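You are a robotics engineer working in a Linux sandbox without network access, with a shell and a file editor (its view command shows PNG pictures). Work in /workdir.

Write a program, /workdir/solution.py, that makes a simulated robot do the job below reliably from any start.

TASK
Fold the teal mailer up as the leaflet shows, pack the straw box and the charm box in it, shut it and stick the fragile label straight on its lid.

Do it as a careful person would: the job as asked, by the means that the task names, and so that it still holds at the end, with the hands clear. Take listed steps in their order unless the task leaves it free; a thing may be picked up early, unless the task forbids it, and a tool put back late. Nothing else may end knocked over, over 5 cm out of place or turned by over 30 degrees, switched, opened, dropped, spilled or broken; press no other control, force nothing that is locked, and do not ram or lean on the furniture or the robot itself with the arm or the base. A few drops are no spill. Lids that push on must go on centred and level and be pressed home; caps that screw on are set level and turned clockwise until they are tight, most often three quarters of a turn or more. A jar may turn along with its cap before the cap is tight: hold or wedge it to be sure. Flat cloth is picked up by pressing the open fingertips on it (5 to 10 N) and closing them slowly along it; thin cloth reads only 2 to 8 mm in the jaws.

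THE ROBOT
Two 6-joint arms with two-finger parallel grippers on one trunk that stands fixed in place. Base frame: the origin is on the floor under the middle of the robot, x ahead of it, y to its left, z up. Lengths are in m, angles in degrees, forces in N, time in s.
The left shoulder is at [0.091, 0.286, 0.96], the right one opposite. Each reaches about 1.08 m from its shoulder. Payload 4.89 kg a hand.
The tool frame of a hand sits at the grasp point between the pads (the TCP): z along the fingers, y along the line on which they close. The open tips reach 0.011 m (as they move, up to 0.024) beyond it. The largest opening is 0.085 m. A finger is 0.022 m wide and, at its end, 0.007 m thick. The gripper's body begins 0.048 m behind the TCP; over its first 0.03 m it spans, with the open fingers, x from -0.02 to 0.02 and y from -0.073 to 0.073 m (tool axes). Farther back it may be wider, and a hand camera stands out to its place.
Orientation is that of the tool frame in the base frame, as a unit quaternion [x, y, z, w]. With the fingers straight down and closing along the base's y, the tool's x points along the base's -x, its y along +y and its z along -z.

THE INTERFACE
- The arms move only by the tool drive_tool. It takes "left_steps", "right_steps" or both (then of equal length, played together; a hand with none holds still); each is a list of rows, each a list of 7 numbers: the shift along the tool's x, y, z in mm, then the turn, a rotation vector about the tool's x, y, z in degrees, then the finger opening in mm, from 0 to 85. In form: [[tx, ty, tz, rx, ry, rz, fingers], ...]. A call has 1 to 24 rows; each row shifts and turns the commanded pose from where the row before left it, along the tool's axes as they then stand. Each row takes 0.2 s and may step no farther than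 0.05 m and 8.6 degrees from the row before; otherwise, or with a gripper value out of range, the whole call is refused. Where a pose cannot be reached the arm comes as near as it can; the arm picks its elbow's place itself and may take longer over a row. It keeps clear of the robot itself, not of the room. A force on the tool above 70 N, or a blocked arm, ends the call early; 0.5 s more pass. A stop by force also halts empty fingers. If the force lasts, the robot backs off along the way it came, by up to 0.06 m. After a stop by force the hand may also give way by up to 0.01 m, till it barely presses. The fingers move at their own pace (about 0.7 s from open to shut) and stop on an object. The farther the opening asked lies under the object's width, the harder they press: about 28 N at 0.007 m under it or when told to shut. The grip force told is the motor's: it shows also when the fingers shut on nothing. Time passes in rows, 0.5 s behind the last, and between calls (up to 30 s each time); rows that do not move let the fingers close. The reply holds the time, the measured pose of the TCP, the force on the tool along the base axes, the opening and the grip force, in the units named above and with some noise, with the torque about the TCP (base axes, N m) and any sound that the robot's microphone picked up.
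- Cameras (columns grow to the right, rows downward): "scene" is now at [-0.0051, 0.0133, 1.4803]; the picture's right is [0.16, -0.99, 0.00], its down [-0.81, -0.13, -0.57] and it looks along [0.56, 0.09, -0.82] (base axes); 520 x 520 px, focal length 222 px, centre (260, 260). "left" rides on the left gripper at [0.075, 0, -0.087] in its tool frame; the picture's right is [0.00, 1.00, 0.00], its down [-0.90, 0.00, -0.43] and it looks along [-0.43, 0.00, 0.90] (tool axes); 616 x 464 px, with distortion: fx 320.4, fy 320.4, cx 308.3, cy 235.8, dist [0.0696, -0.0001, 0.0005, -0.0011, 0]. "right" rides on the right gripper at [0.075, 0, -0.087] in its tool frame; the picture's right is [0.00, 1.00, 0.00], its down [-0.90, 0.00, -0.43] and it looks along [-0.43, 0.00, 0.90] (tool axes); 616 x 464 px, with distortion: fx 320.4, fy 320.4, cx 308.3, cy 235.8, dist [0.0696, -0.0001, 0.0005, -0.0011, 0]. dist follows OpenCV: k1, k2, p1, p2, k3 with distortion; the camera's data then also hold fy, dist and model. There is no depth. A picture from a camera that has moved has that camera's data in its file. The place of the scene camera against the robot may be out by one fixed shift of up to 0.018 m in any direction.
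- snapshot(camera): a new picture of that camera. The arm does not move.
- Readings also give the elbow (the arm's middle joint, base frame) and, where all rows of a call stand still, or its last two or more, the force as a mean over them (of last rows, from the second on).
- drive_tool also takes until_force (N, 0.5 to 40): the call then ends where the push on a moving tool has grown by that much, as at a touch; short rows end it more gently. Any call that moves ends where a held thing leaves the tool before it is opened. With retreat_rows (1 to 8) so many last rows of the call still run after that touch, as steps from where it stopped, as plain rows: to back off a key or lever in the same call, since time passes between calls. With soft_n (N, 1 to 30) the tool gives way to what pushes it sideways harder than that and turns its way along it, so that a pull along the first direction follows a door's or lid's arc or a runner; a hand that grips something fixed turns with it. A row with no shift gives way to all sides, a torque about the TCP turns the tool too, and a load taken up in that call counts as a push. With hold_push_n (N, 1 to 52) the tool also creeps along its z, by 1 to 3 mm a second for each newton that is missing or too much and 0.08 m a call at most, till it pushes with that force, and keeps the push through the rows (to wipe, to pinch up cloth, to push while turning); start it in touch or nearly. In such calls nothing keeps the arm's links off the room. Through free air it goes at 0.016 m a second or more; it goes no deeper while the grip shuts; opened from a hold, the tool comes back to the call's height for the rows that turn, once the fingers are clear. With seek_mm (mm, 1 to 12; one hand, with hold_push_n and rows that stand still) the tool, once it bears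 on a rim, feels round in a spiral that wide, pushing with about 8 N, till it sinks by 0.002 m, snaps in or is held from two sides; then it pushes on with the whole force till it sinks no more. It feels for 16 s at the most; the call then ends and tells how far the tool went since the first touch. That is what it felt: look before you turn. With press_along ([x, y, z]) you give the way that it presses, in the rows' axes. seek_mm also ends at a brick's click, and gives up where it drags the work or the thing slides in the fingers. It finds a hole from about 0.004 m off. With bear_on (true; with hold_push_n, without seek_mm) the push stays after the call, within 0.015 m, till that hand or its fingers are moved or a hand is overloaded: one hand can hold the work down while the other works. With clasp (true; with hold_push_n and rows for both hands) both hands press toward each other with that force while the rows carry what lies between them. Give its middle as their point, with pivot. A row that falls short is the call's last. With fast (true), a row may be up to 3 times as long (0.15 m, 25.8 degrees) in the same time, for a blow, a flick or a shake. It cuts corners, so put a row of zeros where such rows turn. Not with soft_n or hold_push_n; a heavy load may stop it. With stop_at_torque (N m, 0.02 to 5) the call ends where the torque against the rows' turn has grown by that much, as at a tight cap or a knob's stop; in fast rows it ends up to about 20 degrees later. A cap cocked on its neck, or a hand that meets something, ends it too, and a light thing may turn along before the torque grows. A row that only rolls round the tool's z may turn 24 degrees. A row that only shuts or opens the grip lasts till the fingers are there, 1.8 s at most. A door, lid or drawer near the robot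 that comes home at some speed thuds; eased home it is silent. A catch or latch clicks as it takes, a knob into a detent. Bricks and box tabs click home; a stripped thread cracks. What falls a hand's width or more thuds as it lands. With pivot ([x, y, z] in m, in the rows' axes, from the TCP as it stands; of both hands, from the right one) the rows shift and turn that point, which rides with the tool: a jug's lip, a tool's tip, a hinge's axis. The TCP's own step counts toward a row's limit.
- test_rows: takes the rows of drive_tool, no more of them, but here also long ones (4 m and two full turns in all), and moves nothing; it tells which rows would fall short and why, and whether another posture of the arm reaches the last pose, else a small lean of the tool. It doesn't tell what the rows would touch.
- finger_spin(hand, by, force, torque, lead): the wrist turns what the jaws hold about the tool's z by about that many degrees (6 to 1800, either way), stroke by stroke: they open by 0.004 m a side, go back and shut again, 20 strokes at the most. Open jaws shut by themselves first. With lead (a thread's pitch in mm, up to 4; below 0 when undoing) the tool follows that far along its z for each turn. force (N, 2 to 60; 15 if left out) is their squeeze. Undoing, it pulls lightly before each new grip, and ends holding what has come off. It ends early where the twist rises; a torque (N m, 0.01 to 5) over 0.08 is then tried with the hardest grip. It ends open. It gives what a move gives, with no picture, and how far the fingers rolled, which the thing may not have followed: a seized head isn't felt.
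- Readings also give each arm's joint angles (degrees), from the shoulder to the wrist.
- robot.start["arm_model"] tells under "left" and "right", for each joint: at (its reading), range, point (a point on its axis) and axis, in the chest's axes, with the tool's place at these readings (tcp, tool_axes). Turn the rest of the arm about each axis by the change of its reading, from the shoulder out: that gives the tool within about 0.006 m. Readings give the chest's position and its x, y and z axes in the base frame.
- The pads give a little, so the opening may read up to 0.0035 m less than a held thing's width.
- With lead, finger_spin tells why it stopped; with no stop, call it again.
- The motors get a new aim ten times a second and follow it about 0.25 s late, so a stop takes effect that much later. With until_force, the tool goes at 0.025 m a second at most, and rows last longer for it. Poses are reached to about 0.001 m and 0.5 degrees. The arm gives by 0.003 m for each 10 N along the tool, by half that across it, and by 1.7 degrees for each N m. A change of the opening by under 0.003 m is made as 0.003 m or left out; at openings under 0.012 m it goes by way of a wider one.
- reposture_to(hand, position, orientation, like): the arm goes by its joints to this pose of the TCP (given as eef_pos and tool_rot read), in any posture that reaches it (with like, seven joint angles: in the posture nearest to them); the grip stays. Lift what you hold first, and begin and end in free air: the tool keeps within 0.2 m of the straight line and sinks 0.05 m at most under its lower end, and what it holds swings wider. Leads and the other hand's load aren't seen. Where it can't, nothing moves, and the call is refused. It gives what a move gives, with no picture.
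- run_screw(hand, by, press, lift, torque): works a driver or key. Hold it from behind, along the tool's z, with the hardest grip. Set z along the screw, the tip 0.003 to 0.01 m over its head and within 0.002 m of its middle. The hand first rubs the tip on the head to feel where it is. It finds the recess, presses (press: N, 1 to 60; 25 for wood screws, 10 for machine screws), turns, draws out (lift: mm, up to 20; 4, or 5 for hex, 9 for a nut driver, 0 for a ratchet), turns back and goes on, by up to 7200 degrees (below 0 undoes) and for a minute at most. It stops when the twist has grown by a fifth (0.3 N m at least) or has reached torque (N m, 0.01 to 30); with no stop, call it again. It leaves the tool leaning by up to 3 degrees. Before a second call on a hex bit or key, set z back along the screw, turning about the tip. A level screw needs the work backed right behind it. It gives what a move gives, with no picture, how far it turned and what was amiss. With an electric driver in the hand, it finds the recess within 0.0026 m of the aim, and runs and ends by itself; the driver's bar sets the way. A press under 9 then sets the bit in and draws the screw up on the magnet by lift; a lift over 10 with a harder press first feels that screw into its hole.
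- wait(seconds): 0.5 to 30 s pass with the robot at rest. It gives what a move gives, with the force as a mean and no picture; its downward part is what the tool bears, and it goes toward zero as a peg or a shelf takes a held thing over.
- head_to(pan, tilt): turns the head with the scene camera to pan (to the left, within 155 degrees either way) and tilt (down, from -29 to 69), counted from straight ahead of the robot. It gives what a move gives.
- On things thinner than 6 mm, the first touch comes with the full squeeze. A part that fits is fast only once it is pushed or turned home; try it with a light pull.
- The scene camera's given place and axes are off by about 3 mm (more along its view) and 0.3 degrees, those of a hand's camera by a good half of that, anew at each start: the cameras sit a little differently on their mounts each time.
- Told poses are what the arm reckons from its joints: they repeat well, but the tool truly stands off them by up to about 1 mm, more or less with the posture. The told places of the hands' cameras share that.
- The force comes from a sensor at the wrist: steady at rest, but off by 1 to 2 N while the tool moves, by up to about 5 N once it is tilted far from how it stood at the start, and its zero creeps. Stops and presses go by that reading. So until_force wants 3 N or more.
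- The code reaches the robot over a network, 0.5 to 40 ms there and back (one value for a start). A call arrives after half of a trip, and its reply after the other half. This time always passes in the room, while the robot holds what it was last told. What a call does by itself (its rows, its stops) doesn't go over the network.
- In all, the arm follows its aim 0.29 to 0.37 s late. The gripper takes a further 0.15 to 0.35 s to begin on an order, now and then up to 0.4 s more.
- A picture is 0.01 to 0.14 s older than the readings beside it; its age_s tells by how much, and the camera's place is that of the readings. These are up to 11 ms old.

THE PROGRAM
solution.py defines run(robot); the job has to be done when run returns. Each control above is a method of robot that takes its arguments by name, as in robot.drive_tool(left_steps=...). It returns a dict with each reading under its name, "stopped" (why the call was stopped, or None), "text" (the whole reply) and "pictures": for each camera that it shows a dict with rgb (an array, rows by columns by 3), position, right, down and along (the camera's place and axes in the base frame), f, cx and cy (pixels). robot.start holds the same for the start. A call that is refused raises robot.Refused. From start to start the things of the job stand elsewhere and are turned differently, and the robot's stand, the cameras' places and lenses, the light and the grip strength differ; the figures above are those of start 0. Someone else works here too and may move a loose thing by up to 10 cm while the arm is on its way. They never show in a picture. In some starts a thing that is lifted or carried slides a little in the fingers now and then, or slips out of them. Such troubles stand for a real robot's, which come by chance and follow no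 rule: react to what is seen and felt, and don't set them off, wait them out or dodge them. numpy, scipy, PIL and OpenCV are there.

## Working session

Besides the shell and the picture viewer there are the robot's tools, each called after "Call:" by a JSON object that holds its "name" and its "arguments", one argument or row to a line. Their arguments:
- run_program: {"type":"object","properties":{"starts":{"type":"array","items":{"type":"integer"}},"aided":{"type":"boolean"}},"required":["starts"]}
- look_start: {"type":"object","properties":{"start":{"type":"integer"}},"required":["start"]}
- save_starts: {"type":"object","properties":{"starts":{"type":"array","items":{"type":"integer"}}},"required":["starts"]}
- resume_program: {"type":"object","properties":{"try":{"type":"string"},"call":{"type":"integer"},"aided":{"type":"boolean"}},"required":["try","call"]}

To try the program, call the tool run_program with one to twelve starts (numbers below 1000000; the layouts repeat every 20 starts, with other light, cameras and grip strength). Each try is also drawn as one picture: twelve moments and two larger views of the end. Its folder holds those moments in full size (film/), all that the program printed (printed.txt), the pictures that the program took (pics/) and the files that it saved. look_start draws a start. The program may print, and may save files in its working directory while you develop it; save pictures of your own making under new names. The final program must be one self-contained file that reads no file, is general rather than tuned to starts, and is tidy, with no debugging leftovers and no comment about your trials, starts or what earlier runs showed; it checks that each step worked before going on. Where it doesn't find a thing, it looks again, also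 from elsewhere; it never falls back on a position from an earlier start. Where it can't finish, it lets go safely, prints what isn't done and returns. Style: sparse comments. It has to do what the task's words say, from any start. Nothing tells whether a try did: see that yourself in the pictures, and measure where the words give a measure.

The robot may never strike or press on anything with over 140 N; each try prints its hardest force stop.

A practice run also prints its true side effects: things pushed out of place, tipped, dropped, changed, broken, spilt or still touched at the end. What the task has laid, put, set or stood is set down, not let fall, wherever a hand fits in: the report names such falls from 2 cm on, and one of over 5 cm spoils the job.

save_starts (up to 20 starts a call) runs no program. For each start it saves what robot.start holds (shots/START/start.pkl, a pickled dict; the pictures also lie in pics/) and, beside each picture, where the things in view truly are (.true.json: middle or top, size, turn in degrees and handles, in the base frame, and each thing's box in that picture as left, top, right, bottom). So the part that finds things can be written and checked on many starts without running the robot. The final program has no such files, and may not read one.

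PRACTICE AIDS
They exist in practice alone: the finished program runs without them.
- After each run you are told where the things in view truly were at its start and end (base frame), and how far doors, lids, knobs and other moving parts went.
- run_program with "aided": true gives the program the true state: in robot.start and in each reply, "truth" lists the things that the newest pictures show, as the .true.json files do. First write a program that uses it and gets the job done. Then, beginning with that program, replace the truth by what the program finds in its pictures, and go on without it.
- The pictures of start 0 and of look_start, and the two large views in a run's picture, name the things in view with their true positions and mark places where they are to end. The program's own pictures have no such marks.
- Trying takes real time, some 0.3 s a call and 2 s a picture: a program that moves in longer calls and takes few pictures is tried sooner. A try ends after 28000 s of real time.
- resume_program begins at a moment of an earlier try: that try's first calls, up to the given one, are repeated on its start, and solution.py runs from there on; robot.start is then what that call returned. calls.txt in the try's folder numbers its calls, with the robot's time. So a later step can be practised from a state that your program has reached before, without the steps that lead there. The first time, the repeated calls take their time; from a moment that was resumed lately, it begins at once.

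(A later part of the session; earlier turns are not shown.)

View /tmp/sheet12.png

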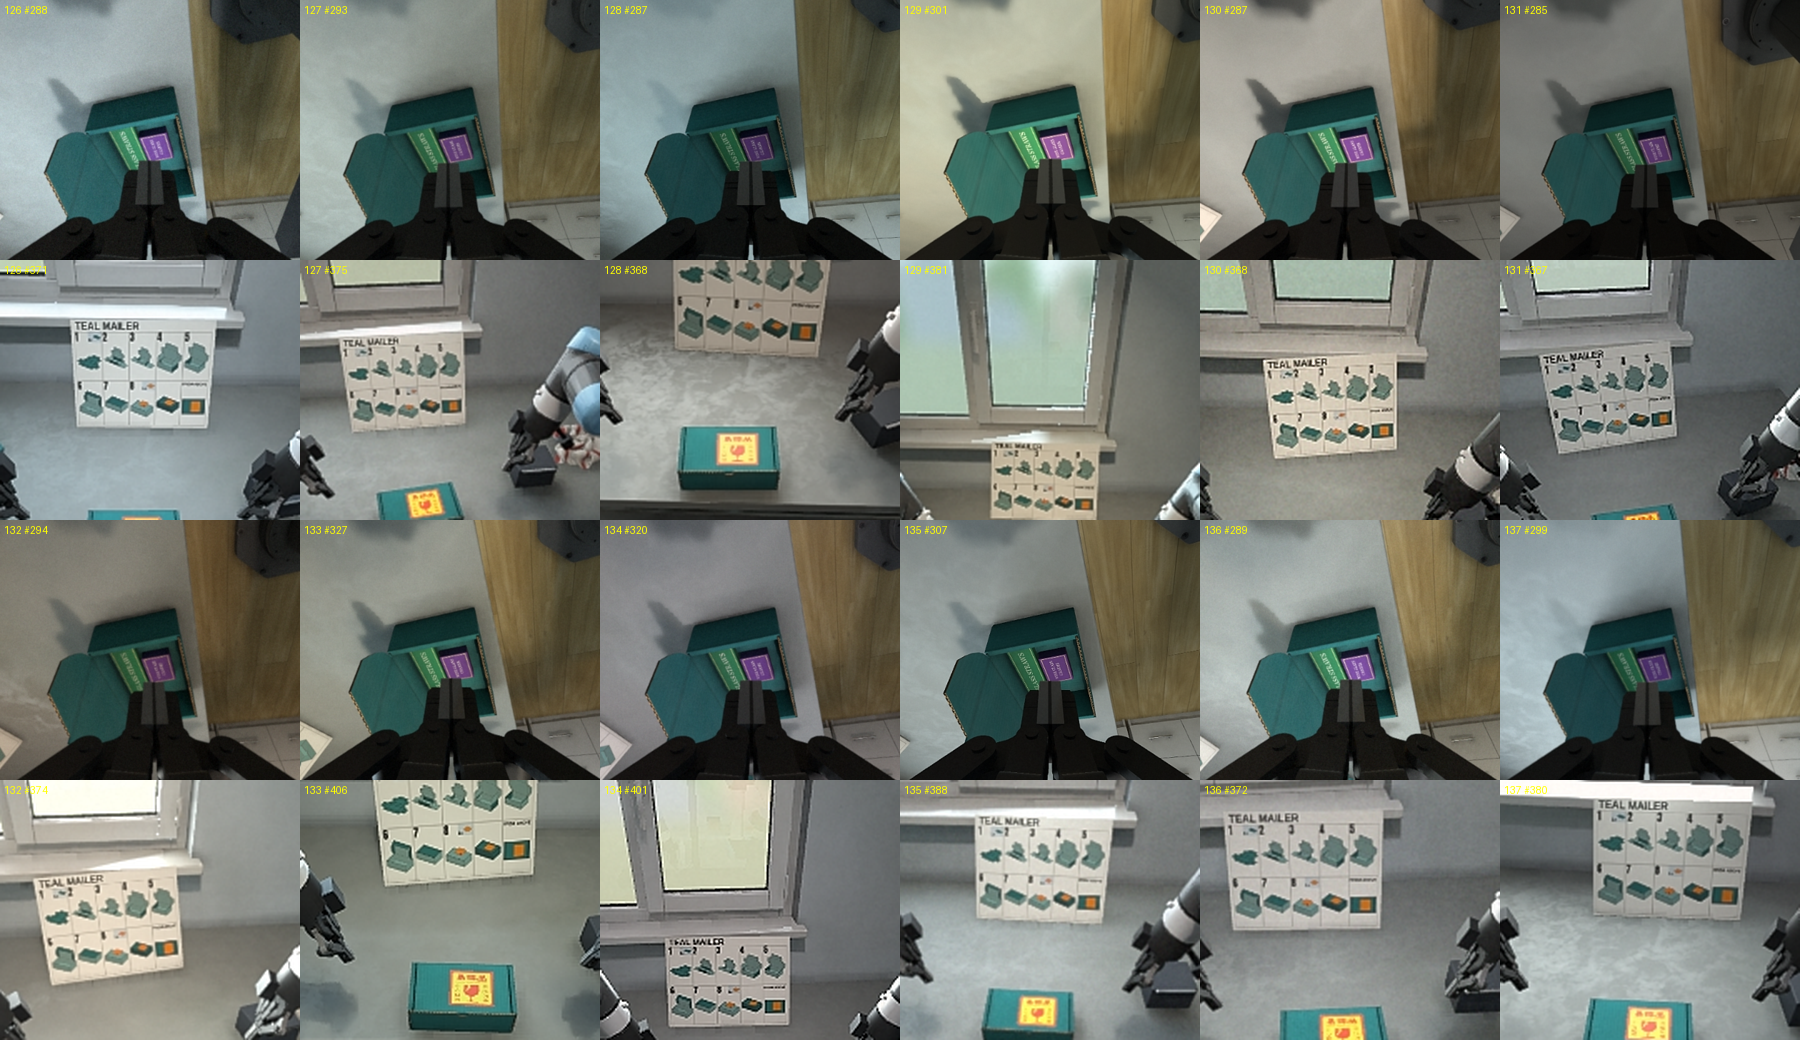

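Call:
{"name": "run_program", "arguments": {
  "starts": [138,139,140,141,142,143,144,145]
}}

```text
start 138: the program ran to its end; ended at 672 s after 334 calls; force stops 0; side effects: none; picture: runs/101_start138/film.png
truly, at the start (base frame, m): teal mailer middle [0.67, -0.127, 0.741], turned -109.0 degrees; straw box middle [0.664, 0.253, 0.749], turned -73.0 degrees; teal mailer inside top [0.673, -0.128, 0.743], turned -109.0 degrees; charm box middle [0.771, 0.263, 0.75], turned -84.0 degrees; fragile label middle [0.726, -0.495, 0.815], turned -64.0 degrees; teal mailer right back ear middle [0.718, -0.286, 0.741], turned to 0.0 degrees (shut 90.0, open 0.0); teal mailer right wall top middle [0.612, -0.294, 0.741], turned to 0.0 degrees (shut 90.0, open 0.0); teal mailer right inner wall middle [0.601, -0.327, 0.741], turned to 0.0 degrees (shut 90.0, open 0.0); teal mailer right outer wall middle [0.624, -0.26, 0.741], turned to 0.0 degrees (shut 90.0, open 0.0); label feeder middle [0.76, -0.478, 0.777], turned -64.0 degrees; teal mailer right lid wing middle [0.817, -0.306, 0.741], turned to 0.0 degrees (shut 90.0, open 0.0); teal mailer right front ear middle [0.533, -0.222, 0.741], turned to -0.0 degrees (shut 90.0, open 0.0); teal mailer back wall middle [0.763, -0.159, 0.741], turned to -0.0 degrees (shut 90.0, open 0.0); teal mailer left front ear middle [0.621, 0.033, 0.741], turned to -0.0 degrees (shut 90.0, open 0.0); teal mailer lid middle [0.855, -0.191, 0.741], turned to 0.0 degrees (shut 90.0, open 0.0); teal mailer left inner wall middle [0.739, 0.074, 0.741], turned to 0.0 degrees (shut 90.0, open 0.0)
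truly, at the end (base frame, m): fragile label middle [0.624, -0.11, 0.806], turned -94.0 degrees; teal mailer right wall top middle [0.619, -0.196, 0.806], turned to 93.1 degrees (shut 90.0, open 0.0); teal mailer left wall top middle [0.631, 0.014, 0.806], turned to 92.4 degrees (shut 90.0, open 0.0); teal mailer right outer wall middle [0.619, -0.2, 0.774], turned to 89.6 degrees (shut 90.0, open 0.0); teal mailer left outer wall middle [0.631, 0.017, 0.774], turned to 89.6 degrees (shut 90.0, open 0.0); teal mailer right lid wing middle [0.62, -0.184, 0.78], turned to 99.5 degrees (shut 90.0, open 0.0); teal mailer right inner wall middle [0.619, -0.193, 0.774], turned to 86.2 degrees (shut 90.0, open 0.0); teal mailer left lid wing middle [0.631, 0.002, 0.78], turned to 98.8 degrees (shut 90.0, open 0.0); teal mailer left inner wall middle [0.631, 0.01, 0.774], turned to 86.9 degrees (shut 90.0, open 0.0); teal mailer lid middle [0.626, -0.091, 0.804], turned to 91.5 degrees (shut 90.0, open 0.0); teal mailer front wall middle [0.558, -0.088, 0.774], turned to 89.4 degrees (shut 90.0, open 0.0); teal mailer tuck flap middle [0.561, -0.088, 0.773], turned to 88.1 degrees (shut 90.0, open 0.0); teal mailer back wall middle [0.691, -0.095, 0.774], turned to 90.5 degrees (shut 90.0, open 0.0); label feeder middle [0.76, -0.478, 0.777], turned -64.0 degrees
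truly, parts that move: teal mailer right back ear turns from 90 (shut) to 0 (open) degrees: 0 at the start, -59.6 to 168.2 on the way, 89.6 at the end; teal mailer right wall top turns from 90 (shut) to 0 (open) degrees: 0 at the start, -0.3 to 98.8 on the way, 93.1 at the end; teal mailer right inner wall turns from 90 (shut) to 0 (open) degrees: 0 at the start, 0 to 108 on the way, 86.2 at the end; teal mailer right outer wall turns from 90 (shut) to 0 (open) degrees: 0 at the start, -0.1 to 90.5 on the way, 89.6 at the end; teal mailer right lid wing turns from 90 (shut) to 0 (open) degrees: 0 at the start, 0 to 169 on the way, 99.5 at the end; teal mailer right front ear turns from 90 (shut) to 0 (open) degrees: -0 at the start, -10.5 to 165 on the way, 89.6 at the end; teal mailer back wall turns from 90 (shut) to 0 (open) degrees: -0 at the start, -0 to 156.7 on the way, 90.5 at the end; teal mailer left front ear turns from 90 (shut) to 0 (open) degrees: -0 at the start, -10.5 to 165.6 on the way, 89.6 at the end

start 139: the program ran to its end; ended at 681 s after 334 calls; force stops 0; side effects: none; picture: runs/101_start139/film.png
truly, at the start (base frame, m): teal mailer middle [0.719, -0.037, 0.741], turned -127.0 degrees; straw box middle [0.637, 0.347, 0.749], turned -74.0 degrees; teal mailer inside top [0.723, -0.039, 0.743], turned -127.0 degrees; charm box middle [0.744, 0.37, 0.75], turned -95.0 degrees; fragile label middle [0.692, -0.36, 0.815], turned -106.0 degrees; teal mailer right inner wall middle [0.591, -0.205, 0.741], turned to 0.0 degrees (shut 90.0, open 0.0); teal mailer right wall top middle [0.612, -0.177, 0.741], turned to 0.0 degrees (shut 90.0, open 0.0); teal mailer right front ear middle [0.56, -0.085, 0.741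], turned to -0.0 degrees (shut 90.0, open 0.0); teal mailer right outer wall middle [0.634, -0.149, 0.741], turned to 0.0 degrees (shut 90.0, open 0.0); teal mailer left front ear middle [0.724, 0.13, 0.741], turned to -0.0 degrees (shut 90.0, open 0.0); teal mailer right back ear middle [0.715, -0.203, 0.741], turned to 0.0 degrees (shut 90.0, open 0.0); teal mailer left inner wall middle [0.848, 0.132, 0.741], turned to 0.0 degrees (shut 90.0, open 0.0); teal mailer left wall top middle [0.827, 0.104, 0.741], turned to 0.0 degrees (shut 90.0, open 0.0); teal mailer front wall middle [0.641, 0.023, 0.741], turned to 0.0 degrees (shut 90.0, open 0.0); teal mailer left outer wall middle [0.805, 0.075, 0.741], turned to 0.0 degrees (shut 90.0, open 0.0); label feeder middle [0.728, -0.37, 0.777], turned -106.0 degrees
truly, at the end (base frame, m): fragile label middle [0.577, -0.013, 0.806], turned -92.0 degrees; teal mailer right wall top middle [0.575, -0.101, 0.806], turned to 93.3 degrees (shut 90.0, open 0.0); teal mailer left wall top middle [0.581, 0.109, 0.807], turned to 90.2 degrees (shut 90.0, open 0.0); teal mailer right outer wall middle [0.575, -0.105, 0.774], turned to 89.6 degrees (shut 90.0, open 0.0); teal mailer left outer wall middle [0.581, 0.112, 0.774], turned to 89.6 degrees (shut 90.0, open 0.0); teal mailer right lid wing middle [0.576, -0.09, 0.78], turned to 98.5 degrees (shut 90.0, open 0.0); teal mailer right inner wall middle [0.575, -0.097, 0.774], turned to 86.0 degrees (shut 90.0, open 0.0); teal mailer left lid wing middle [0.581, 0.097, 0.78], turned to 98.8 degrees (shut 90.0, open 0.0); teal mailer left inner wall middle [0.581, 0.105, 0.774], turned to 89.2 degrees (shut 90.0, open 0.0); teal mailer lid middle [0.579, 0.004, 0.804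], turned to 91.5 degrees (shut 90.0, open 0.0); teal mailer front wall middle [0.511, 0.006, 0.774], turned to 89.6 degrees (shut 90.0, open 0.0); teal mailer tuck flap middle [0.514, 0.006, 0.773], turned to 88.1 degrees (shut 90.0, open 0.0); teal mailer back wall middle [0.644, 0.002, 0.774], turned to 90.6 degrees (shut 90.0, open 0.0); label feeder middle [0.728, -0.37, 0.777], turned -106.0 degrees
truly, parts that move: teal mailer right inner wall turns from 90 (shut) to 0 (open) degrees: 0 at the start, 0 to 110.8 on the way, 86 at the end; teal mailer right wall top turns from 90 (shut) to 0 (open) degrees: 0 at the start, -0.3 to 98 on the way, 93.3 at the end; teal mailer right front ear turns from 90 (shut) to 0 (open) degrees: -0 at the start, -10.1 to 164.7 on the way, 89.6 at the end; teal mailer right outer wall turns from 90 (shut) to 0 (open) degrees: 0 at the start, -0.1 to 90.5 on the way, 89.6 at the end; teal mailer left front ear turns from 90 (shut) to 0 (open) degrees: -0 at the start, -10.1 to 161.4 on the way, 89.6 at the end; teal mailer right back ear turns from 90 (shut) to 0 (open) degrees: 0 at the start, -58.9 to 165.3 on the way, 89.6 at the end; teal mailer left inner wall turns from 90 (shut) to 0 (open) degrees: 0 at the start, 0 to 117.5 on the way, 89.2 at the end; teal mailer left wall top turns from 90 (shut) to 0 (open) degrees: 0 at the start, 0 to 93 on the way, 90.2 at the end

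start 140: the program ran to its end; ended at 708 s after 343 calls; force stops 0; side effects: none; picture: runs/101_start140/film.png
truly, at the start (base frame, m): teal mailer middle [0.733, 0.076, 0.741], turned -67.0 degrees; straw box middle [0.725, 0.464, 0.749], turned -110.0 degrees; teal mailer inside top [0.737, 0.077, 0.743], turned -67.0 degrees; charm box middle [0.823, 0.427, 0.75], turned -103.0 degrees; fragile label middle [0.782, -0.246, 0.815], turned -106.0 degrees; teal mailer right front ear middle [0.695, -0.087, 0.741], turned to -0.0 degrees (shut 90.0, open 0.0); teal mailer front wall middle [0.642, 0.037, 0.741], turned to 0.0 degrees (shut 90.0, open 0.0); teal mailer left inner wall middle [0.651, 0.271, 0.741], turned to 0.0 degrees (shut 90.0, open 0.0); teal mailer right outer wall middle [0.787, -0.055, 0.741], turned to 0.0 degrees (shut 90.0, open 0.0); teal mailer right wall top middle [0.801, -0.088, 0.741], turned to 0.0 degrees (shut 90.0, open 0.0); teal mailer left front ear middle [0.591, 0.162, 0.741], turned to -0.0 degrees (shut 90.0, open 0.0); teal mailer left wall top middle [0.665, 0.239, 0.741], turned to 0.0 degrees (shut 90.0, open 0.0); teal mailer right inner wall middle [0.815, -0.12, 0.741], turned to 0.0 degrees (shut 90.0, open 0.0); label feeder middle [0.819, -0.257, 0.777], turned -106.0 degrees; teal mailer left outer wall middle [0.679, 0.206, 0.741], turned to 0.0 degrees (shut 90.0, open 0.0); teal mailer right back ear middle [0.875, -0.011, 0.741], turned to 0.0 degrees (shut 90.0, open 0.0)
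truly, at the end (base frame, m): fragile label middle [0.666, 0.101, 0.806], turned -90.0 degrees; teal mailer left wall top middle [0.665, 0.223, 0.806], turned to 92.2 degrees (shut 90.0, open 0.0); teal mailer right wall top middle [0.668, 0.013, 0.806], turned to 91.5 degrees (shut 90.0, open 0.0); teal mailer left outer wall middle [0.665, 0.227, 0.774], turned to 89.6 degrees (shut 90.0, open 0.0); teal mailer right outer wall middle [0.669, 0.01, 0.774], turned to 89.6 degrees (shut 90.0, open 0.0); teal mailer left lid wing middle [0.666, 0.211, 0.78], turned to 99.2 degrees (shut 90.0, open 0.0); teal mailer left inner wall middle [0.665, 0.219, 0.774], turned to 87.2 degrees (shut 90.0, open 0.0); teal mailer right lid wing middle [0.669, 0.025, 0.78], turned to 98.7 degrees (shut 90.0, open 0.0); teal mailer right inner wall middle [0.668, 0.017, 0.774], turned to 87.8 degrees (shut 90.0, open 0.0); teal mailer lid middle [0.668, 0.118, 0.804], turned to 91.5 degrees (shut 90.0, open 0.0); teal mailer front wall middle [0.6, 0.117, 0.774], turned to 89.4 degrees (shut 90.0, open 0.0); teal mailer tuck flap middle [0.603, 0.117, 0.773], turned to 88.1 degrees (shut 90.0, open 0.0); teal mailer back wall middle [0.733, 0.119, 0.774], turned to 90.6 degrees (shut 90.0, open 0.0); label feeder middle [0.819, -0.257, 0.777], turned -106.0 degrees
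truly, parts that move: teal mailer right front ear turns from 90 (shut) to 0 (open) degrees: -0 at the start, -8.6 to 161.6 on the way, 89.6 at the end; teal mailer front wall turns from 90 (shut) to 0 (open) degrees: 0 at the start, 0 to 139.1 on the way, 89.4 at the end; teal mailer left inner wall turns from 90 (shut) to 0 (open) degrees: 0 at the start, -0.1 to 110.4 on the way, 87.2 at the end; teal mailer right outer wall turns from 90 (shut) to 0 (open) degrees: 0 at the start, -0.1 to 90.5 on the way, 89.6 at the end; teal mailer right wall top turns from 90 (shut) to 0 (open) degrees: 0 at the start, -0.3 to 98.1 on the way, 91.5 at the end; teal mailer left front ear turns from 90 (shut) to 0 (open) degrees: -0 at the start, -8.6 to 164.8 on the way, 89.6 at the end; teal mailer left wall top turns from 90 (shut) to 0 (open) degrees: 0 at the start, 0 to 95 on the way, 92.2 at the end; teal mailer right inner wall turns from 90 (shut) to 0 (open) degrees: 0 at the start, 0 to 102.7 on the way, 87.8 at the end

start 141: the program ran to its end; ended at 682 s after 336 calls; force stops 0; side effects: none; picture: runs/101_start141/film.png
truly, at the start (base frame, m): teal mailer middle [0.563, 0.028, 0.741], turned -76.0 degrees; straw box middle [0.581, 0.426, 0.749], turned -95.0 degrees; teal mailer inside top [0.566, 0.029, 0.743], turned -76.0 degrees; charm box middle [0.663, 0.394, 0.75], turned -95.0 degrees; fragile label middle [0.637, -0.301, 0.815], turned -88.0 degrees; teal mailer right outer wall middle [0.597, -0.108, 0.741], turned to 0.0 degrees (shut 90.0, open 0.0); teal mailer right wall top middle [0.606, -0.143, 0.741], turned to 0.0 degrees (shut 90.0, open 0.0); teal mailer right back ear middle [0.69, -0.078, 0.741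], turned to 0.0 degrees (shut 90.0, open 0.0); teal mailer right inner wall middle [0.615, -0.177, 0.741], turned to 0.0 degrees (shut 90.0, open 0.0); teal mailer right front ear middle [0.501, -0.126, 0.741], turned to -0.0 degrees (shut 90.0, open 0.0); label feeder middle [0.674, -0.3, 0.777], turned -88.0 degrees; teal mailer back wall middle [0.659, 0.053, 0.741], turned to -0.0 degrees (shut 90.0, open 0.0); teal mailer right lid wing middle [0.784, -0.041, 0.741], turned to 0.0 degrees (shut 90.0, open 0.0); teal mailer left inner wall middle [0.51, 0.234, 0.741], turned to 0.0 degrees (shut 90.0, open 0.0); teal mailer front wall middle [0.467, 0.004, 0.741], turned to 0.0 degrees (shut 90.0, open 0.0); teal mailer left wall top middle [0.519, 0.2, 0.741], turned to 0.0 degrees (shut 90.0, open 0.0)
truly, at the end (base frame, m): fragile label middle [0.528, 0.057, 0.806], turned -90.0 degrees; teal mailer right wall top middle [0.527, -0.031, 0.806], turned to 93.3 degrees (shut 90.0, open 0.0); teal mailer left wall top middle [0.525, 0.179, 0.806], turned to 92.3 degrees (shut 90.0, open 0.0); teal mailer right outer wall middle [0.527, -0.035, 0.774], turned to 89.6 degrees (shut 90.0, open 0.0); teal mailer right lid wing middle [0.527, -0.02, 0.78], turned to 98.4 degrees (shut 90.0, open 0.0); teal mailer left outer wall middle [0.525, 0.182, 0.774], turned to 89.6 degrees (shut 90.0, open 0.0); teal mailer right inner wall middle [0.527, -0.028, 0.774], turned to 86.0 degrees (shut 90.0, open 0.0); teal mailer left lid wing middle [0.526, 0.167, 0.78], turned to 98.2 degrees (shut 90.0, open 0.0); teal mailer left inner wall middle [0.525, 0.175, 0.774], turned to 87.1 degrees (shut 90.0, open 0.0); teal mailer lid middle [0.527, 0.074, 0.804], turned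 to 91.5 degrees (shut 90.0, open 0.0); teal mailer front wall middle [0.46, 0.073, 0.774], turned to 89.7 degrees (shut 90.0, open 0.0); teal mailer tuck flap middle [0.463, 0.073, 0.773], turned to 88.1 degrees (shut 90.0, open 0.0); teal mailer back wall middle [0.592, 0.074, 0.774], turned to 90.6 degrees (shut 90.0, open 0.0); label feeder middle [0.674, -0.3, 0.777], turned -88.0 degrees
truly, parts that move: teal mailer right outer wall turns from 90 (shut) to 0 (open) degrees: 0 at the start, -0.1 to 90.5 on the way, 89.6 at the end; teal mailer right wall top turns from 90 (shut) to 0 (open) degrees: 0 at the start, -0.3 to 98.8 on the way, 93.3 at the end; teal mailer right back ear turns from 90 (shut) to 0 (open) degrees: 0 at the start, -62.8 to 166.7 on the way, 89.6 at the end; teal mailer right inner wall turns from 90 (shut) to 0 (open) degrees: 0 at the start, 0 to 109.2 on the way, 86 at the end; teal mailer right front ear turns from 90 (shut) to 0 (open) degrees: -0 at the start, -9.7 to 162.5 on the way, 89.6 at the end; teal mailer back wall turns from 90 (shut) to 0 (open) degrees: -0 at the start, -0 to 157.6 on the way, 90.6 at the end; teal mailer right lid wing turns from 90 (shut) to 0 (open) degrees: 0 at the start, 0 to 167.1 on the way, 98.4 at the end; teal mailer left inner wall turns from 90 (shut) to 0 (open) degrees: 0 at the start, 0 to 112.6 on the way, 87.1 at the end

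start 142: the program ran to its end; ended at 674 s after 331 calls; force stops 0; side effects: none; picture: runs/101_start142/film.png
truly, at the start (base frame, m): teal mailer middle [0.711, 0.032, 0.741], turned -53.0 degrees; straw box middle [0.717, 0.426, 0.749], turned -75.0 degrees; teal mailer inside top [0.714, 0.035, 0.743], turned -53.0 degrees; charm box middle [0.816, 0.376, 0.75], turned -94.0 degrees; fragile label middle [0.786, -0.31, 0.815], turned -91.0 degrees; label feeder middle [0.824, -0.311, 0.777], turned -91.0 degrees; teal mailer right front ear middle [0.714, -0.134, 0.741], turned to -0.0 degrees (shut 90.0, open 0.0); teal mailer right inner wall middle [0.838, -0.138, 0.741], turned to 0.0 degrees (shut 90.0, open 0.0); teal mailer right wall top middle [0.817, -0.109, 0.741], turned to 0.0 degrees (shut 90.0, open 0.0); teal mailer right outer wall middle [0.796, -0.081, 0.741], turned to 0.0 degrees (shut 90.0, open 0.0); teal mailer front wall middle [0.632, -0.027, 0.741], turned to 0.0 degrees (shut 90.0, open 0.0); teal mailer left inner wall middle [0.584, 0.202, 0.741], turned to 0.0 degrees (shut 90.0, open 0.0); teal mailer left back ear middle [0.709, 0.199, 0.741], turned to 0.0 degrees (shut 90.0, open 0.0); teal mailer left wall top middle [0.605, 0.174, 0.741], turned to 0.0 degrees (shut 90.0, open 0.0); teal mailer right back ear middle [0.87, -0.017, 0.741], turned to 0.0 degrees (shut 90.0, open 0.0); teal mailer left lid wing middle [0.797, 0.248, 0.741], turned to 0.0 degrees (shut 90.0, open 0.0)
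truly, at the end (base frame, m): fragile label middle [0.668, 0.039, 0.806], turned -87.0 degrees; teal mailer left wall top middle [0.664, 0.164, 0.806], turned to 92.0 degrees (shut 90.0, open 0.0); teal mailer right wall top middle [0.673, -0.046, 0.806], turned to 93.5 degrees (shut 90.0, open 0.0); teal mailer left outer wall middle [0.664, 0.167, 0.774], turned to 89.6 degrees (shut 90.0, open 0.0); teal mailer right outer wall middle [0.673, -0.05, 0.774], turned to 89.6 degrees (shut 90.0, open 0.0); teal mailer left lid wing middle [0.665, 0.152, 0.78], turned to 99.2 degrees (shut 90.0, open 0.0); teal mailer left inner wall middle [0.664, 0.16, 0.774], turned to 87.4 degrees (shut 90.0, open 0.0); teal mailer right lid wing middle [0.673, -0.034, 0.78], turned to 99.2 degrees (shut 90.0, open 0.0); teal mailer right inner wall middle [0.672, -0.043, 0.774], turned to 85.9 degrees (shut 90.0, open 0.0); teal mailer lid middle [0.669, 0.059, 0.804], turned to 91.5 degrees (shut 90.0, open 0.0); teal mailer front wall middle [0.602, 0.056, 0.774], turned to 89.7 degrees (shut 90.0, open 0.0); teal mailer tuck flap middle [0.605, 0.056, 0.773], turned to 88.1 degrees (shut 90.0, open 0.0); teal mailer back wall middle [0.734, 0.061, 0.774], turned to 90.6 degrees (shut 90.0, open 0.0); label feeder middle [0.824, -0.311, 0.777], turned -91.0 degrees
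truly, parts that move: teal mailer right front ear turns from 90 (shut) to 0 (open) degrees: -0 at the start, -8.9 to 164.6 on the way, 89.6 at the end; teal mailer right inner wall turns from 90 (shut) to 0 (open) degrees: 0 at the start, 0 to 109.5 on the way, 85.9 at the end; teal mailer right wall top turns from 90 (shut) to 0 (open) degrees: 0 at the start, -0.3 to 98.8 on the way, 93.5 at the end; teal mailer right outer wall turns from 90 (shut) to 0 (open) degrees: 0 at the start, -0.1 to 90.6 on the way, 89.6 at the end; teal mailer front wall turns from 90 (shut) to 0 (open) degrees: 0 at the start, 0 to 139.2 on the way, 89.7 at the end; teal mailer left inner wall turns from 90 (shut) to 0 (open) degrees: 0 at the start, 0 to 109.2 on the way, 87.4 at the end; teal mailer left back ear turns from 90 (shut) to 0 (open) degrees: 0 at the start, -57.4 to 165.8 on the way, 89.6 at the end; teal mailer left wall top turns from 90 (shut) to 0 (open) degrees: 0 at the start, 0 to 98.4 on the way, 92 at the end

start 143: the program ran to its end; ended at 673 s after 335 calls; force stops 0; side effects: none; picture: runs/101_start143/film.png
truly, at the start (base frame, m): teal mailer middle [0.591, 0.001, 0.741], turned -119.0 degrees; straw box middle [0.566, 0.287, 0.749], turned -103.0 degrees; teal mailer inside top [0.594, -0.001, 0.743], turned -119.0 degrees; charm box middle [0.653, 0.298, 0.75], turned -100.0 degrees; fragile label middle [0.638, -0.398, 0.815], turned -97.0 degrees; label feeder middle [0.676, -0.403, 0.777], turned -97.0 degrees; teal t-shirt middle [0.803, 0.489, 0.772], its own corners (two of the hem, then the upper outer ends) [[0.724, 0.485, 0.741], [0.796, 0.493, 0.741], [0.852, 0.391, 0.741], [0.748, 0.566, 0.741]],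 the middle of its top edge [0.887, 0.466, 0.745], 20% lying open; teal mailer right back ear middle [0.612, -0.164, 0.741], turned to 0.0 degrees (shut 90.0, open 0.0); teal mailer right lid wing middle [0.706, -0.2, 0.741], turned to 0.0 degrees (shut 90.0, open 0.0); teal mailer left inner wall middle [0.693, 0.187, 0.741], turned to 0.0 degrees (shut 90.0, open 0.0); teal mailer right inner wall middle [0.489, -0.185, 0.741], turned to 0.0 degrees (shut 90.0, open 0.0); teal mailer right wall top middle [0.506, -0.154, 0.741], turned to 0.0 degrees (shut 90.0, open 0.0); teal mailer left wall top middle [0.676, 0.156, 0.741], turned to 0.0 degrees (shut 90.0, open 0.0); teal mailer left front ear middle [0.57, 0.166, 0.741], turned to -0.0 degrees (shut 90.0, open 0.0); teal mailer right outer wall middle [0.523, -0.123, 0.741], turned to 0.0 degrees (shut 90.0, open 0.0); teal mailer left outer wall middle [0.659, 0.125, 0.741], turned to 0.0 degrees (shut 90.0, open 0.0)
truly, at the end (base frame, m): fragile label middle [0.52, -0.072, 0.806], turned -91.0 degrees; teal mailer right wall top middle [0.521, -0.159, 0.806], turned to 93.2 degrees (shut 90.0, open 0.0); teal mailer left wall top middle [0.523, 0.052, 0.806], turned to 92.5 degrees (shut 90.0, open 0.0); teal mailer right outer wall middle [0.521, -0.162, 0.774], turned to 89.6 degrees (shut 90.0, open 0.0); teal mailer left outer wall middle [0.523, 0.055, 0.774], turned to 89.6 degrees (shut 90.0, open 0.0); teal mailer right lid wing middle [0.522, -0.147, 0.78], turned to 99.1 degrees (shut 90.0, open 0.0); teal mailer right inner wall middle [0.521, -0.155, 0.774], turned to 86.1 degrees (shut 90.0, open 0.0); teal mailer left lid wing middle [0.523, 0.04, 0.78], turned to 97.6 degrees (shut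 90.0, open 0.0); teal mailer left inner wall middle [0.523, 0.048, 0.774], turned to 86.9 degrees (shut 90.0, open 0.0); teal mailer lid middle [0.523, -0.054, 0.804], turned to 91.5 degrees (shut 90.0, open 0.0); teal mailer front wall middle [0.455, -0.053, 0.774], turned to 89.7 degrees (shut 90.0, open 0.0); teal mailer tuck flap middle [0.458, -0.053, 0.773], turned to 88.1 degrees (shut 90.0, open 0.0); teal mailer back wall middle [0.588, -0.054, 0.774], turned to 90.6 degrees (shut 90.0, open 0.0); label feeder middle [0.676, -0.402, 0.777], turned -97.0 degrees
truly, parts that move: teal mailer right back ear turns from 90 (shut) to 0 (open) degrees: 0 at the start, -59 to 166.2 on the way, 89.6 at the end; teal mailer right lid wing turns from 90 (shut) to 0 (open) degrees: 0 at the start, 0 to 168.2 on the way, 99.1 at the end; teal mailer left inner wall turns from 90 (shut) to 0 (open) degrees: 0 at the start, 0 to 110.1 on the way, 86.9 at the end; teal mailer right inner wall turns from 90 (shut) to 0 (open) degrees: 0 at the start, 0 to 110.6 on the way, 86.1 at the end; teal mailer right wall top turns from 90 (shut) to 0 (open) degrees: 0 at the start, -0.3 to 98.8 on the way, 93.2 at the end; teal mailer left wall top turns from 90 (shut) to 0 (open) degrees: 0 at the start, 0 to 98.2 on the way, 92.5 at the end; teal mailer left front ear turns from 90 (shut) to 0 (open) degrees: -0 at the start, -10.5 to 165.1 on the way, 89.6 at the end; teal mailer right outer wall turns from 90 (shut) to 0 (open) degrees: 0 at the start, -0.1 to 90.5 on the way, 89.6 at the end

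start 144: the program ran to its end; ended at 673 s after 333 calls; force stops 0; side effects: none; picture: runs/101_start144/film.png
truly, at the start (base frame, m): teal mailer middle [0.634, 0.023, 0.741], turned -63.0 degrees; straw box middle [0.635, 0.314, 0.749], turned -94.0 degrees; teal mailer inside top [0.637, 0.025, 0.743], turned -63.0 degrees; charm box middle [0.715, 0.318, 0.75], turned -95.0 degrees; fragile label middle [0.678, -0.409, 0.815], turned -104.0 degrees; teal mailer left inner wall middle [0.536, 0.211, 0.741], turned to 0.0 degrees (shut 90.0, open 0.0); teal mailer left wall top middle [0.552, 0.18, 0.741], turned to 0.0 degrees (shut 90.0, open 0.0); teal mailer left back ear middle [0.658, 0.188, 0.741], turned to 0.0 degrees (shut 90.0, open 0.0); teal mailer left outer wall middle [0.569, 0.148, 0.741], turned to 0.0 degrees (shut 90.0, open 0.0); teal mailer right front ear middle [0.609, -0.142, 0.741], turned to -0.0 degrees (shut 90.0, open 0.0); teal mailer left lid wing middle [0.753, 0.222, 0.741], turned to 0.0 degrees (shut 90.0, open 0.0); teal mailer left front ear middle [0.485, 0.098, 0.741], turned to -0.0 degrees (shut 90.0, open 0.0); teal mailer right inner wall middle [0.731, -0.165, 0.741], turned to 0.0 degrees (shut 90.0, open 0.0); teal mailer right wall top middle [0.715, -0.134, 0.741], turned to 0.0 degrees (shut 90.0, open 0.0); teal mailer right outer wall middle [0.699, -0.102, 0.741], turned to 0.0 degrees (shut 90.0, open 0.0); label feeder middle [0.715, -0.418, 0.777], turned -104.0 degrees
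truly, at the end (base frame, m): fragile label middle [0.57, -0.066, 0.806], turned -87.0 degrees; teal mailer right wall top middle [0.576, -0.152, 0.806], turned to 92.7 degrees (shut 90.0, open 0.0); teal mailer left wall top middle [0.565, 0.058, 0.806], turned to 92.8 degrees (shut 90.0, open 0.0); teal mailer right outer wall middle [0.576, -0.156, 0.774], turned to 89.6 degrees (shut 90.0, open 0.0); teal mailer left outer wall middle [0.565, 0.061, 0.774], turned to 89.6 degrees (shut 90.0, open 0.0); teal mailer right lid wing middle [0.576, -0.14, 0.78], turned to 98.7 degrees (shut 90.0, open 0.0); teal mailer right inner wall middle [0.576, -0.148, 0.774], turned to 86.6 degrees (shut 90.0, open 0.0); teal mailer left lid wing middle [0.566, 0.046, 0.78], turned to 98.7 degrees (shut 90.0, open 0.0); teal mailer left inner wall middle [0.565, 0.054, 0.774], turned to 86.6 degrees (shut 90.0, open 0.0); teal mailer lid middle [0.571, -0.047, 0.804], turned to 91.5 degrees (shut 90.0, open 0.0); teal mailer front wall middle [0.504, -0.051, 0.774], turned to 89.4 degrees (shut 90.0, open 0.0); teal mailer tuck flap middle [0.507, -0.05, 0.773], turned to 88.1 degrees (shut 90.0, open 0.0); teal mailer back wall middle [0.637, -0.044, 0.774], turned to 90.6 degrees (shut 90.0, open 0.0); label feeder middle [0.715, -0.418, 0.777], turned -104.0 degrees
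truly, parts that move: teal mailer left inner wall turns from 90 (shut) to 0 (open) degrees: 0 at the start, 0 to 108.8 on the way, 86.6 at the end; teal mailer left wall top turns from 90 (shut) to 0 (open) degrees: 0 at the start, 0 to 98.5 on the way, 92.8 at the end; teal mailer left back ear turns from 90 (shut) to 0 (open) degrees: 0 at the start, -58.7 to 164.6 on the way, 89.6 at the end; teal mailer left outer wall turns from 90 (shut) to 0 (open) degrees: 0 at the start, -0.1 to 90.5 on the way, 89.6 at the end; teal mailer right front ear turns from 90 (shut) to 0 (open) degrees: -0 at the start, -8.3 to 163 on the way, 89.6 at the end; teal mailer left lid wing turns from 90 (shut) to 0 (open) degrees: 0 at the start, 0 to 167.5 on the way, 98.7 at the end; teal mailer left front ear turns from 90 (shut) to 0 (open) degrees: -0 at the start, -8.3 to 162.4 on the way, 89.6 at the end; teal mailer right inner wall turns from 90 (shut) to 0 (open) degrees: 0 at the start, 0 to 110.6 on the way, 86.6 at the end

start 145: the program ran to its end; ended at 669 s after 334 calls; force stops 0; side effects: none; picture: runs/101_start145/film.png
truly, at the start (base frame, m): teal mailer middle [0.706, 0.031, 0.741], turned -64.0 degrees; straw box middle [0.68, 0.402, 0.749], turned -81.0 degrees; teal mailer inside top [0.71, 0.033, 0.743], turned -64.0 degrees; charm box middle [0.793, 0.376, 0.75], turned -118.0 degrees; fragile label middle [0.747, -0.333, 0.815], turned -86.0 degrees; teal mailer right front ear middle [0.677, -0.133, 0.741], turned to -0.0 degrees (shut 90.0, open 0.0); label feeder middle [0.785, -0.33, 0.777], turned -86.0 degrees; teal mailer left inner wall middle [0.613, 0.222, 0.741], turned to 0.0 degrees (shut 90.0, open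 0.0); teal mailer right wall top middle [0.783, -0.128, 0.741], turned to 0.0 degrees (shut 90.0, open 0.0); teal mailer right inner wall middle [0.799, -0.16, 0.741], turned to 0.0 degrees (shut 90.0, open 0.0); teal mailer right outer wall middle [0.768, -0.096, 0.741], turned to 0.0 degrees (shut 90.0, open 0.0); teal mailer left wall top middle [0.629, 0.19, 0.741], turned to 0.0 degrees (shut 90.0, open 0.0); teal mailer left back ear middle [0.735, 0.195, 0.741], turned to 0.0 degrees (shut 90.0, open 0.0); teal mailer front wall middle [0.617, -0.012, 0.741], turned to 0.0 degrees (shut 90.0, open 0.0); teal mailer left outer wall middle [0.644, 0.158, 0.741], turned to 0.0 degrees (shut 90.0, open 0.0); teal mailer left lid wing middle [0.831, 0.227, 0.741], turned to 0.0 degrees (shut 90.0, open 0.0)
truly, at the end (base frame, m): fragile label middle [0.616, 0.017, 0.806], turned -89.0 degrees; teal mailer right wall top middle [0.621, -0.067, 0.806], turned to 93.2 degrees (shut 90.0, open 0.0); teal mailer left wall top middle [0.615, 0.143, 0.806], turned to 91.6 degrees (shut 90.0, open 0.0); teal mailer right outer wall middle [0.621, -0.071, 0.774], turned to 89.6 degrees (shut 90.0, open 0.0); teal mailer left outer wall middle [0.615, 0.146, 0.774], turned to 89.6 degrees (shut 90.0, open 0.0); teal mailer right lid wing middle [0.621, -0.055, 0.78], turned to 99.3 degrees (shut 90.0, open 0.0); teal mailer right inner wall middle [0.621, -0.064, 0.774], turned to 86.2 degrees (shut 90.0, open 0.0); teal mailer left lid wing middle [0.616, 0.131, 0.78], turned to 98.4 degrees (shut 90.0, open 0.0); teal mailer left inner wall middle [0.615, 0.139, 0.774], turned to 87.7 degrees (shut 90.0, open 0.0); teal mailer lid middle [0.619, 0.038, 0.804], turned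 to 91.5 degrees (shut 90.0, open 0.0); teal mailer front wall middle [0.551, 0.036, 0.774], turned to 89.8 degrees (shut 90.0, open 0.0); teal mailer tuck flap middle [0.554, 0.036, 0.773], turned to 88.1 degrees (shut 90.0, open 0.0); teal mailer back wall middle [0.684, 0.04, 0.774], turned to 90.6 degrees (shut 90.0, open 0.0); label feeder middle [0.785, -0.33, 0.777], turned -86.0 degrees
truly, parts that move: teal mailer right front ear turns from 90 (shut) to 0 (open) degrees: -0 at the start, -6.8 to 164.5 on the way, 89.6 at the end; teal mailer left inner wall turns from 90 (shut) to 0 (open) degrees: 0 at the start, 0 to 111 on the way, 87.7 at the end; teal mailer right wall top turns from 90 (shut) to 0 (open) degrees: 0 at the start, -0.3 to 98.8 on the way, 93.2 at the end; teal mailer right inner wall turns from 90 (shut) to 0 (open) degrees: 0 at the start, 0 to 110.8 on the way, 86.2 at the end; teal mailer right outer wall turns from 90 (shut) to 0 (open) degrees: 0 at the start, -0.1 to 90.5 on the way, 89.6 at the end; teal mailer left wall top turns from 90 (shut) to 0 (open) degrees: 0 at the start, 0 to 98.9 on the way, 91.6 at the end; teal mailer left back ear turns from 90 (shut) to 0 (open) degrees: 0 at the start, -62.2 to 166 on the way, 89.6 at the end; teal mailer front wall turns from 90 (shut) to 0 (open) degrees: 0 at the start, 0 to 138.2 on the way, 89.8 at the end
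```

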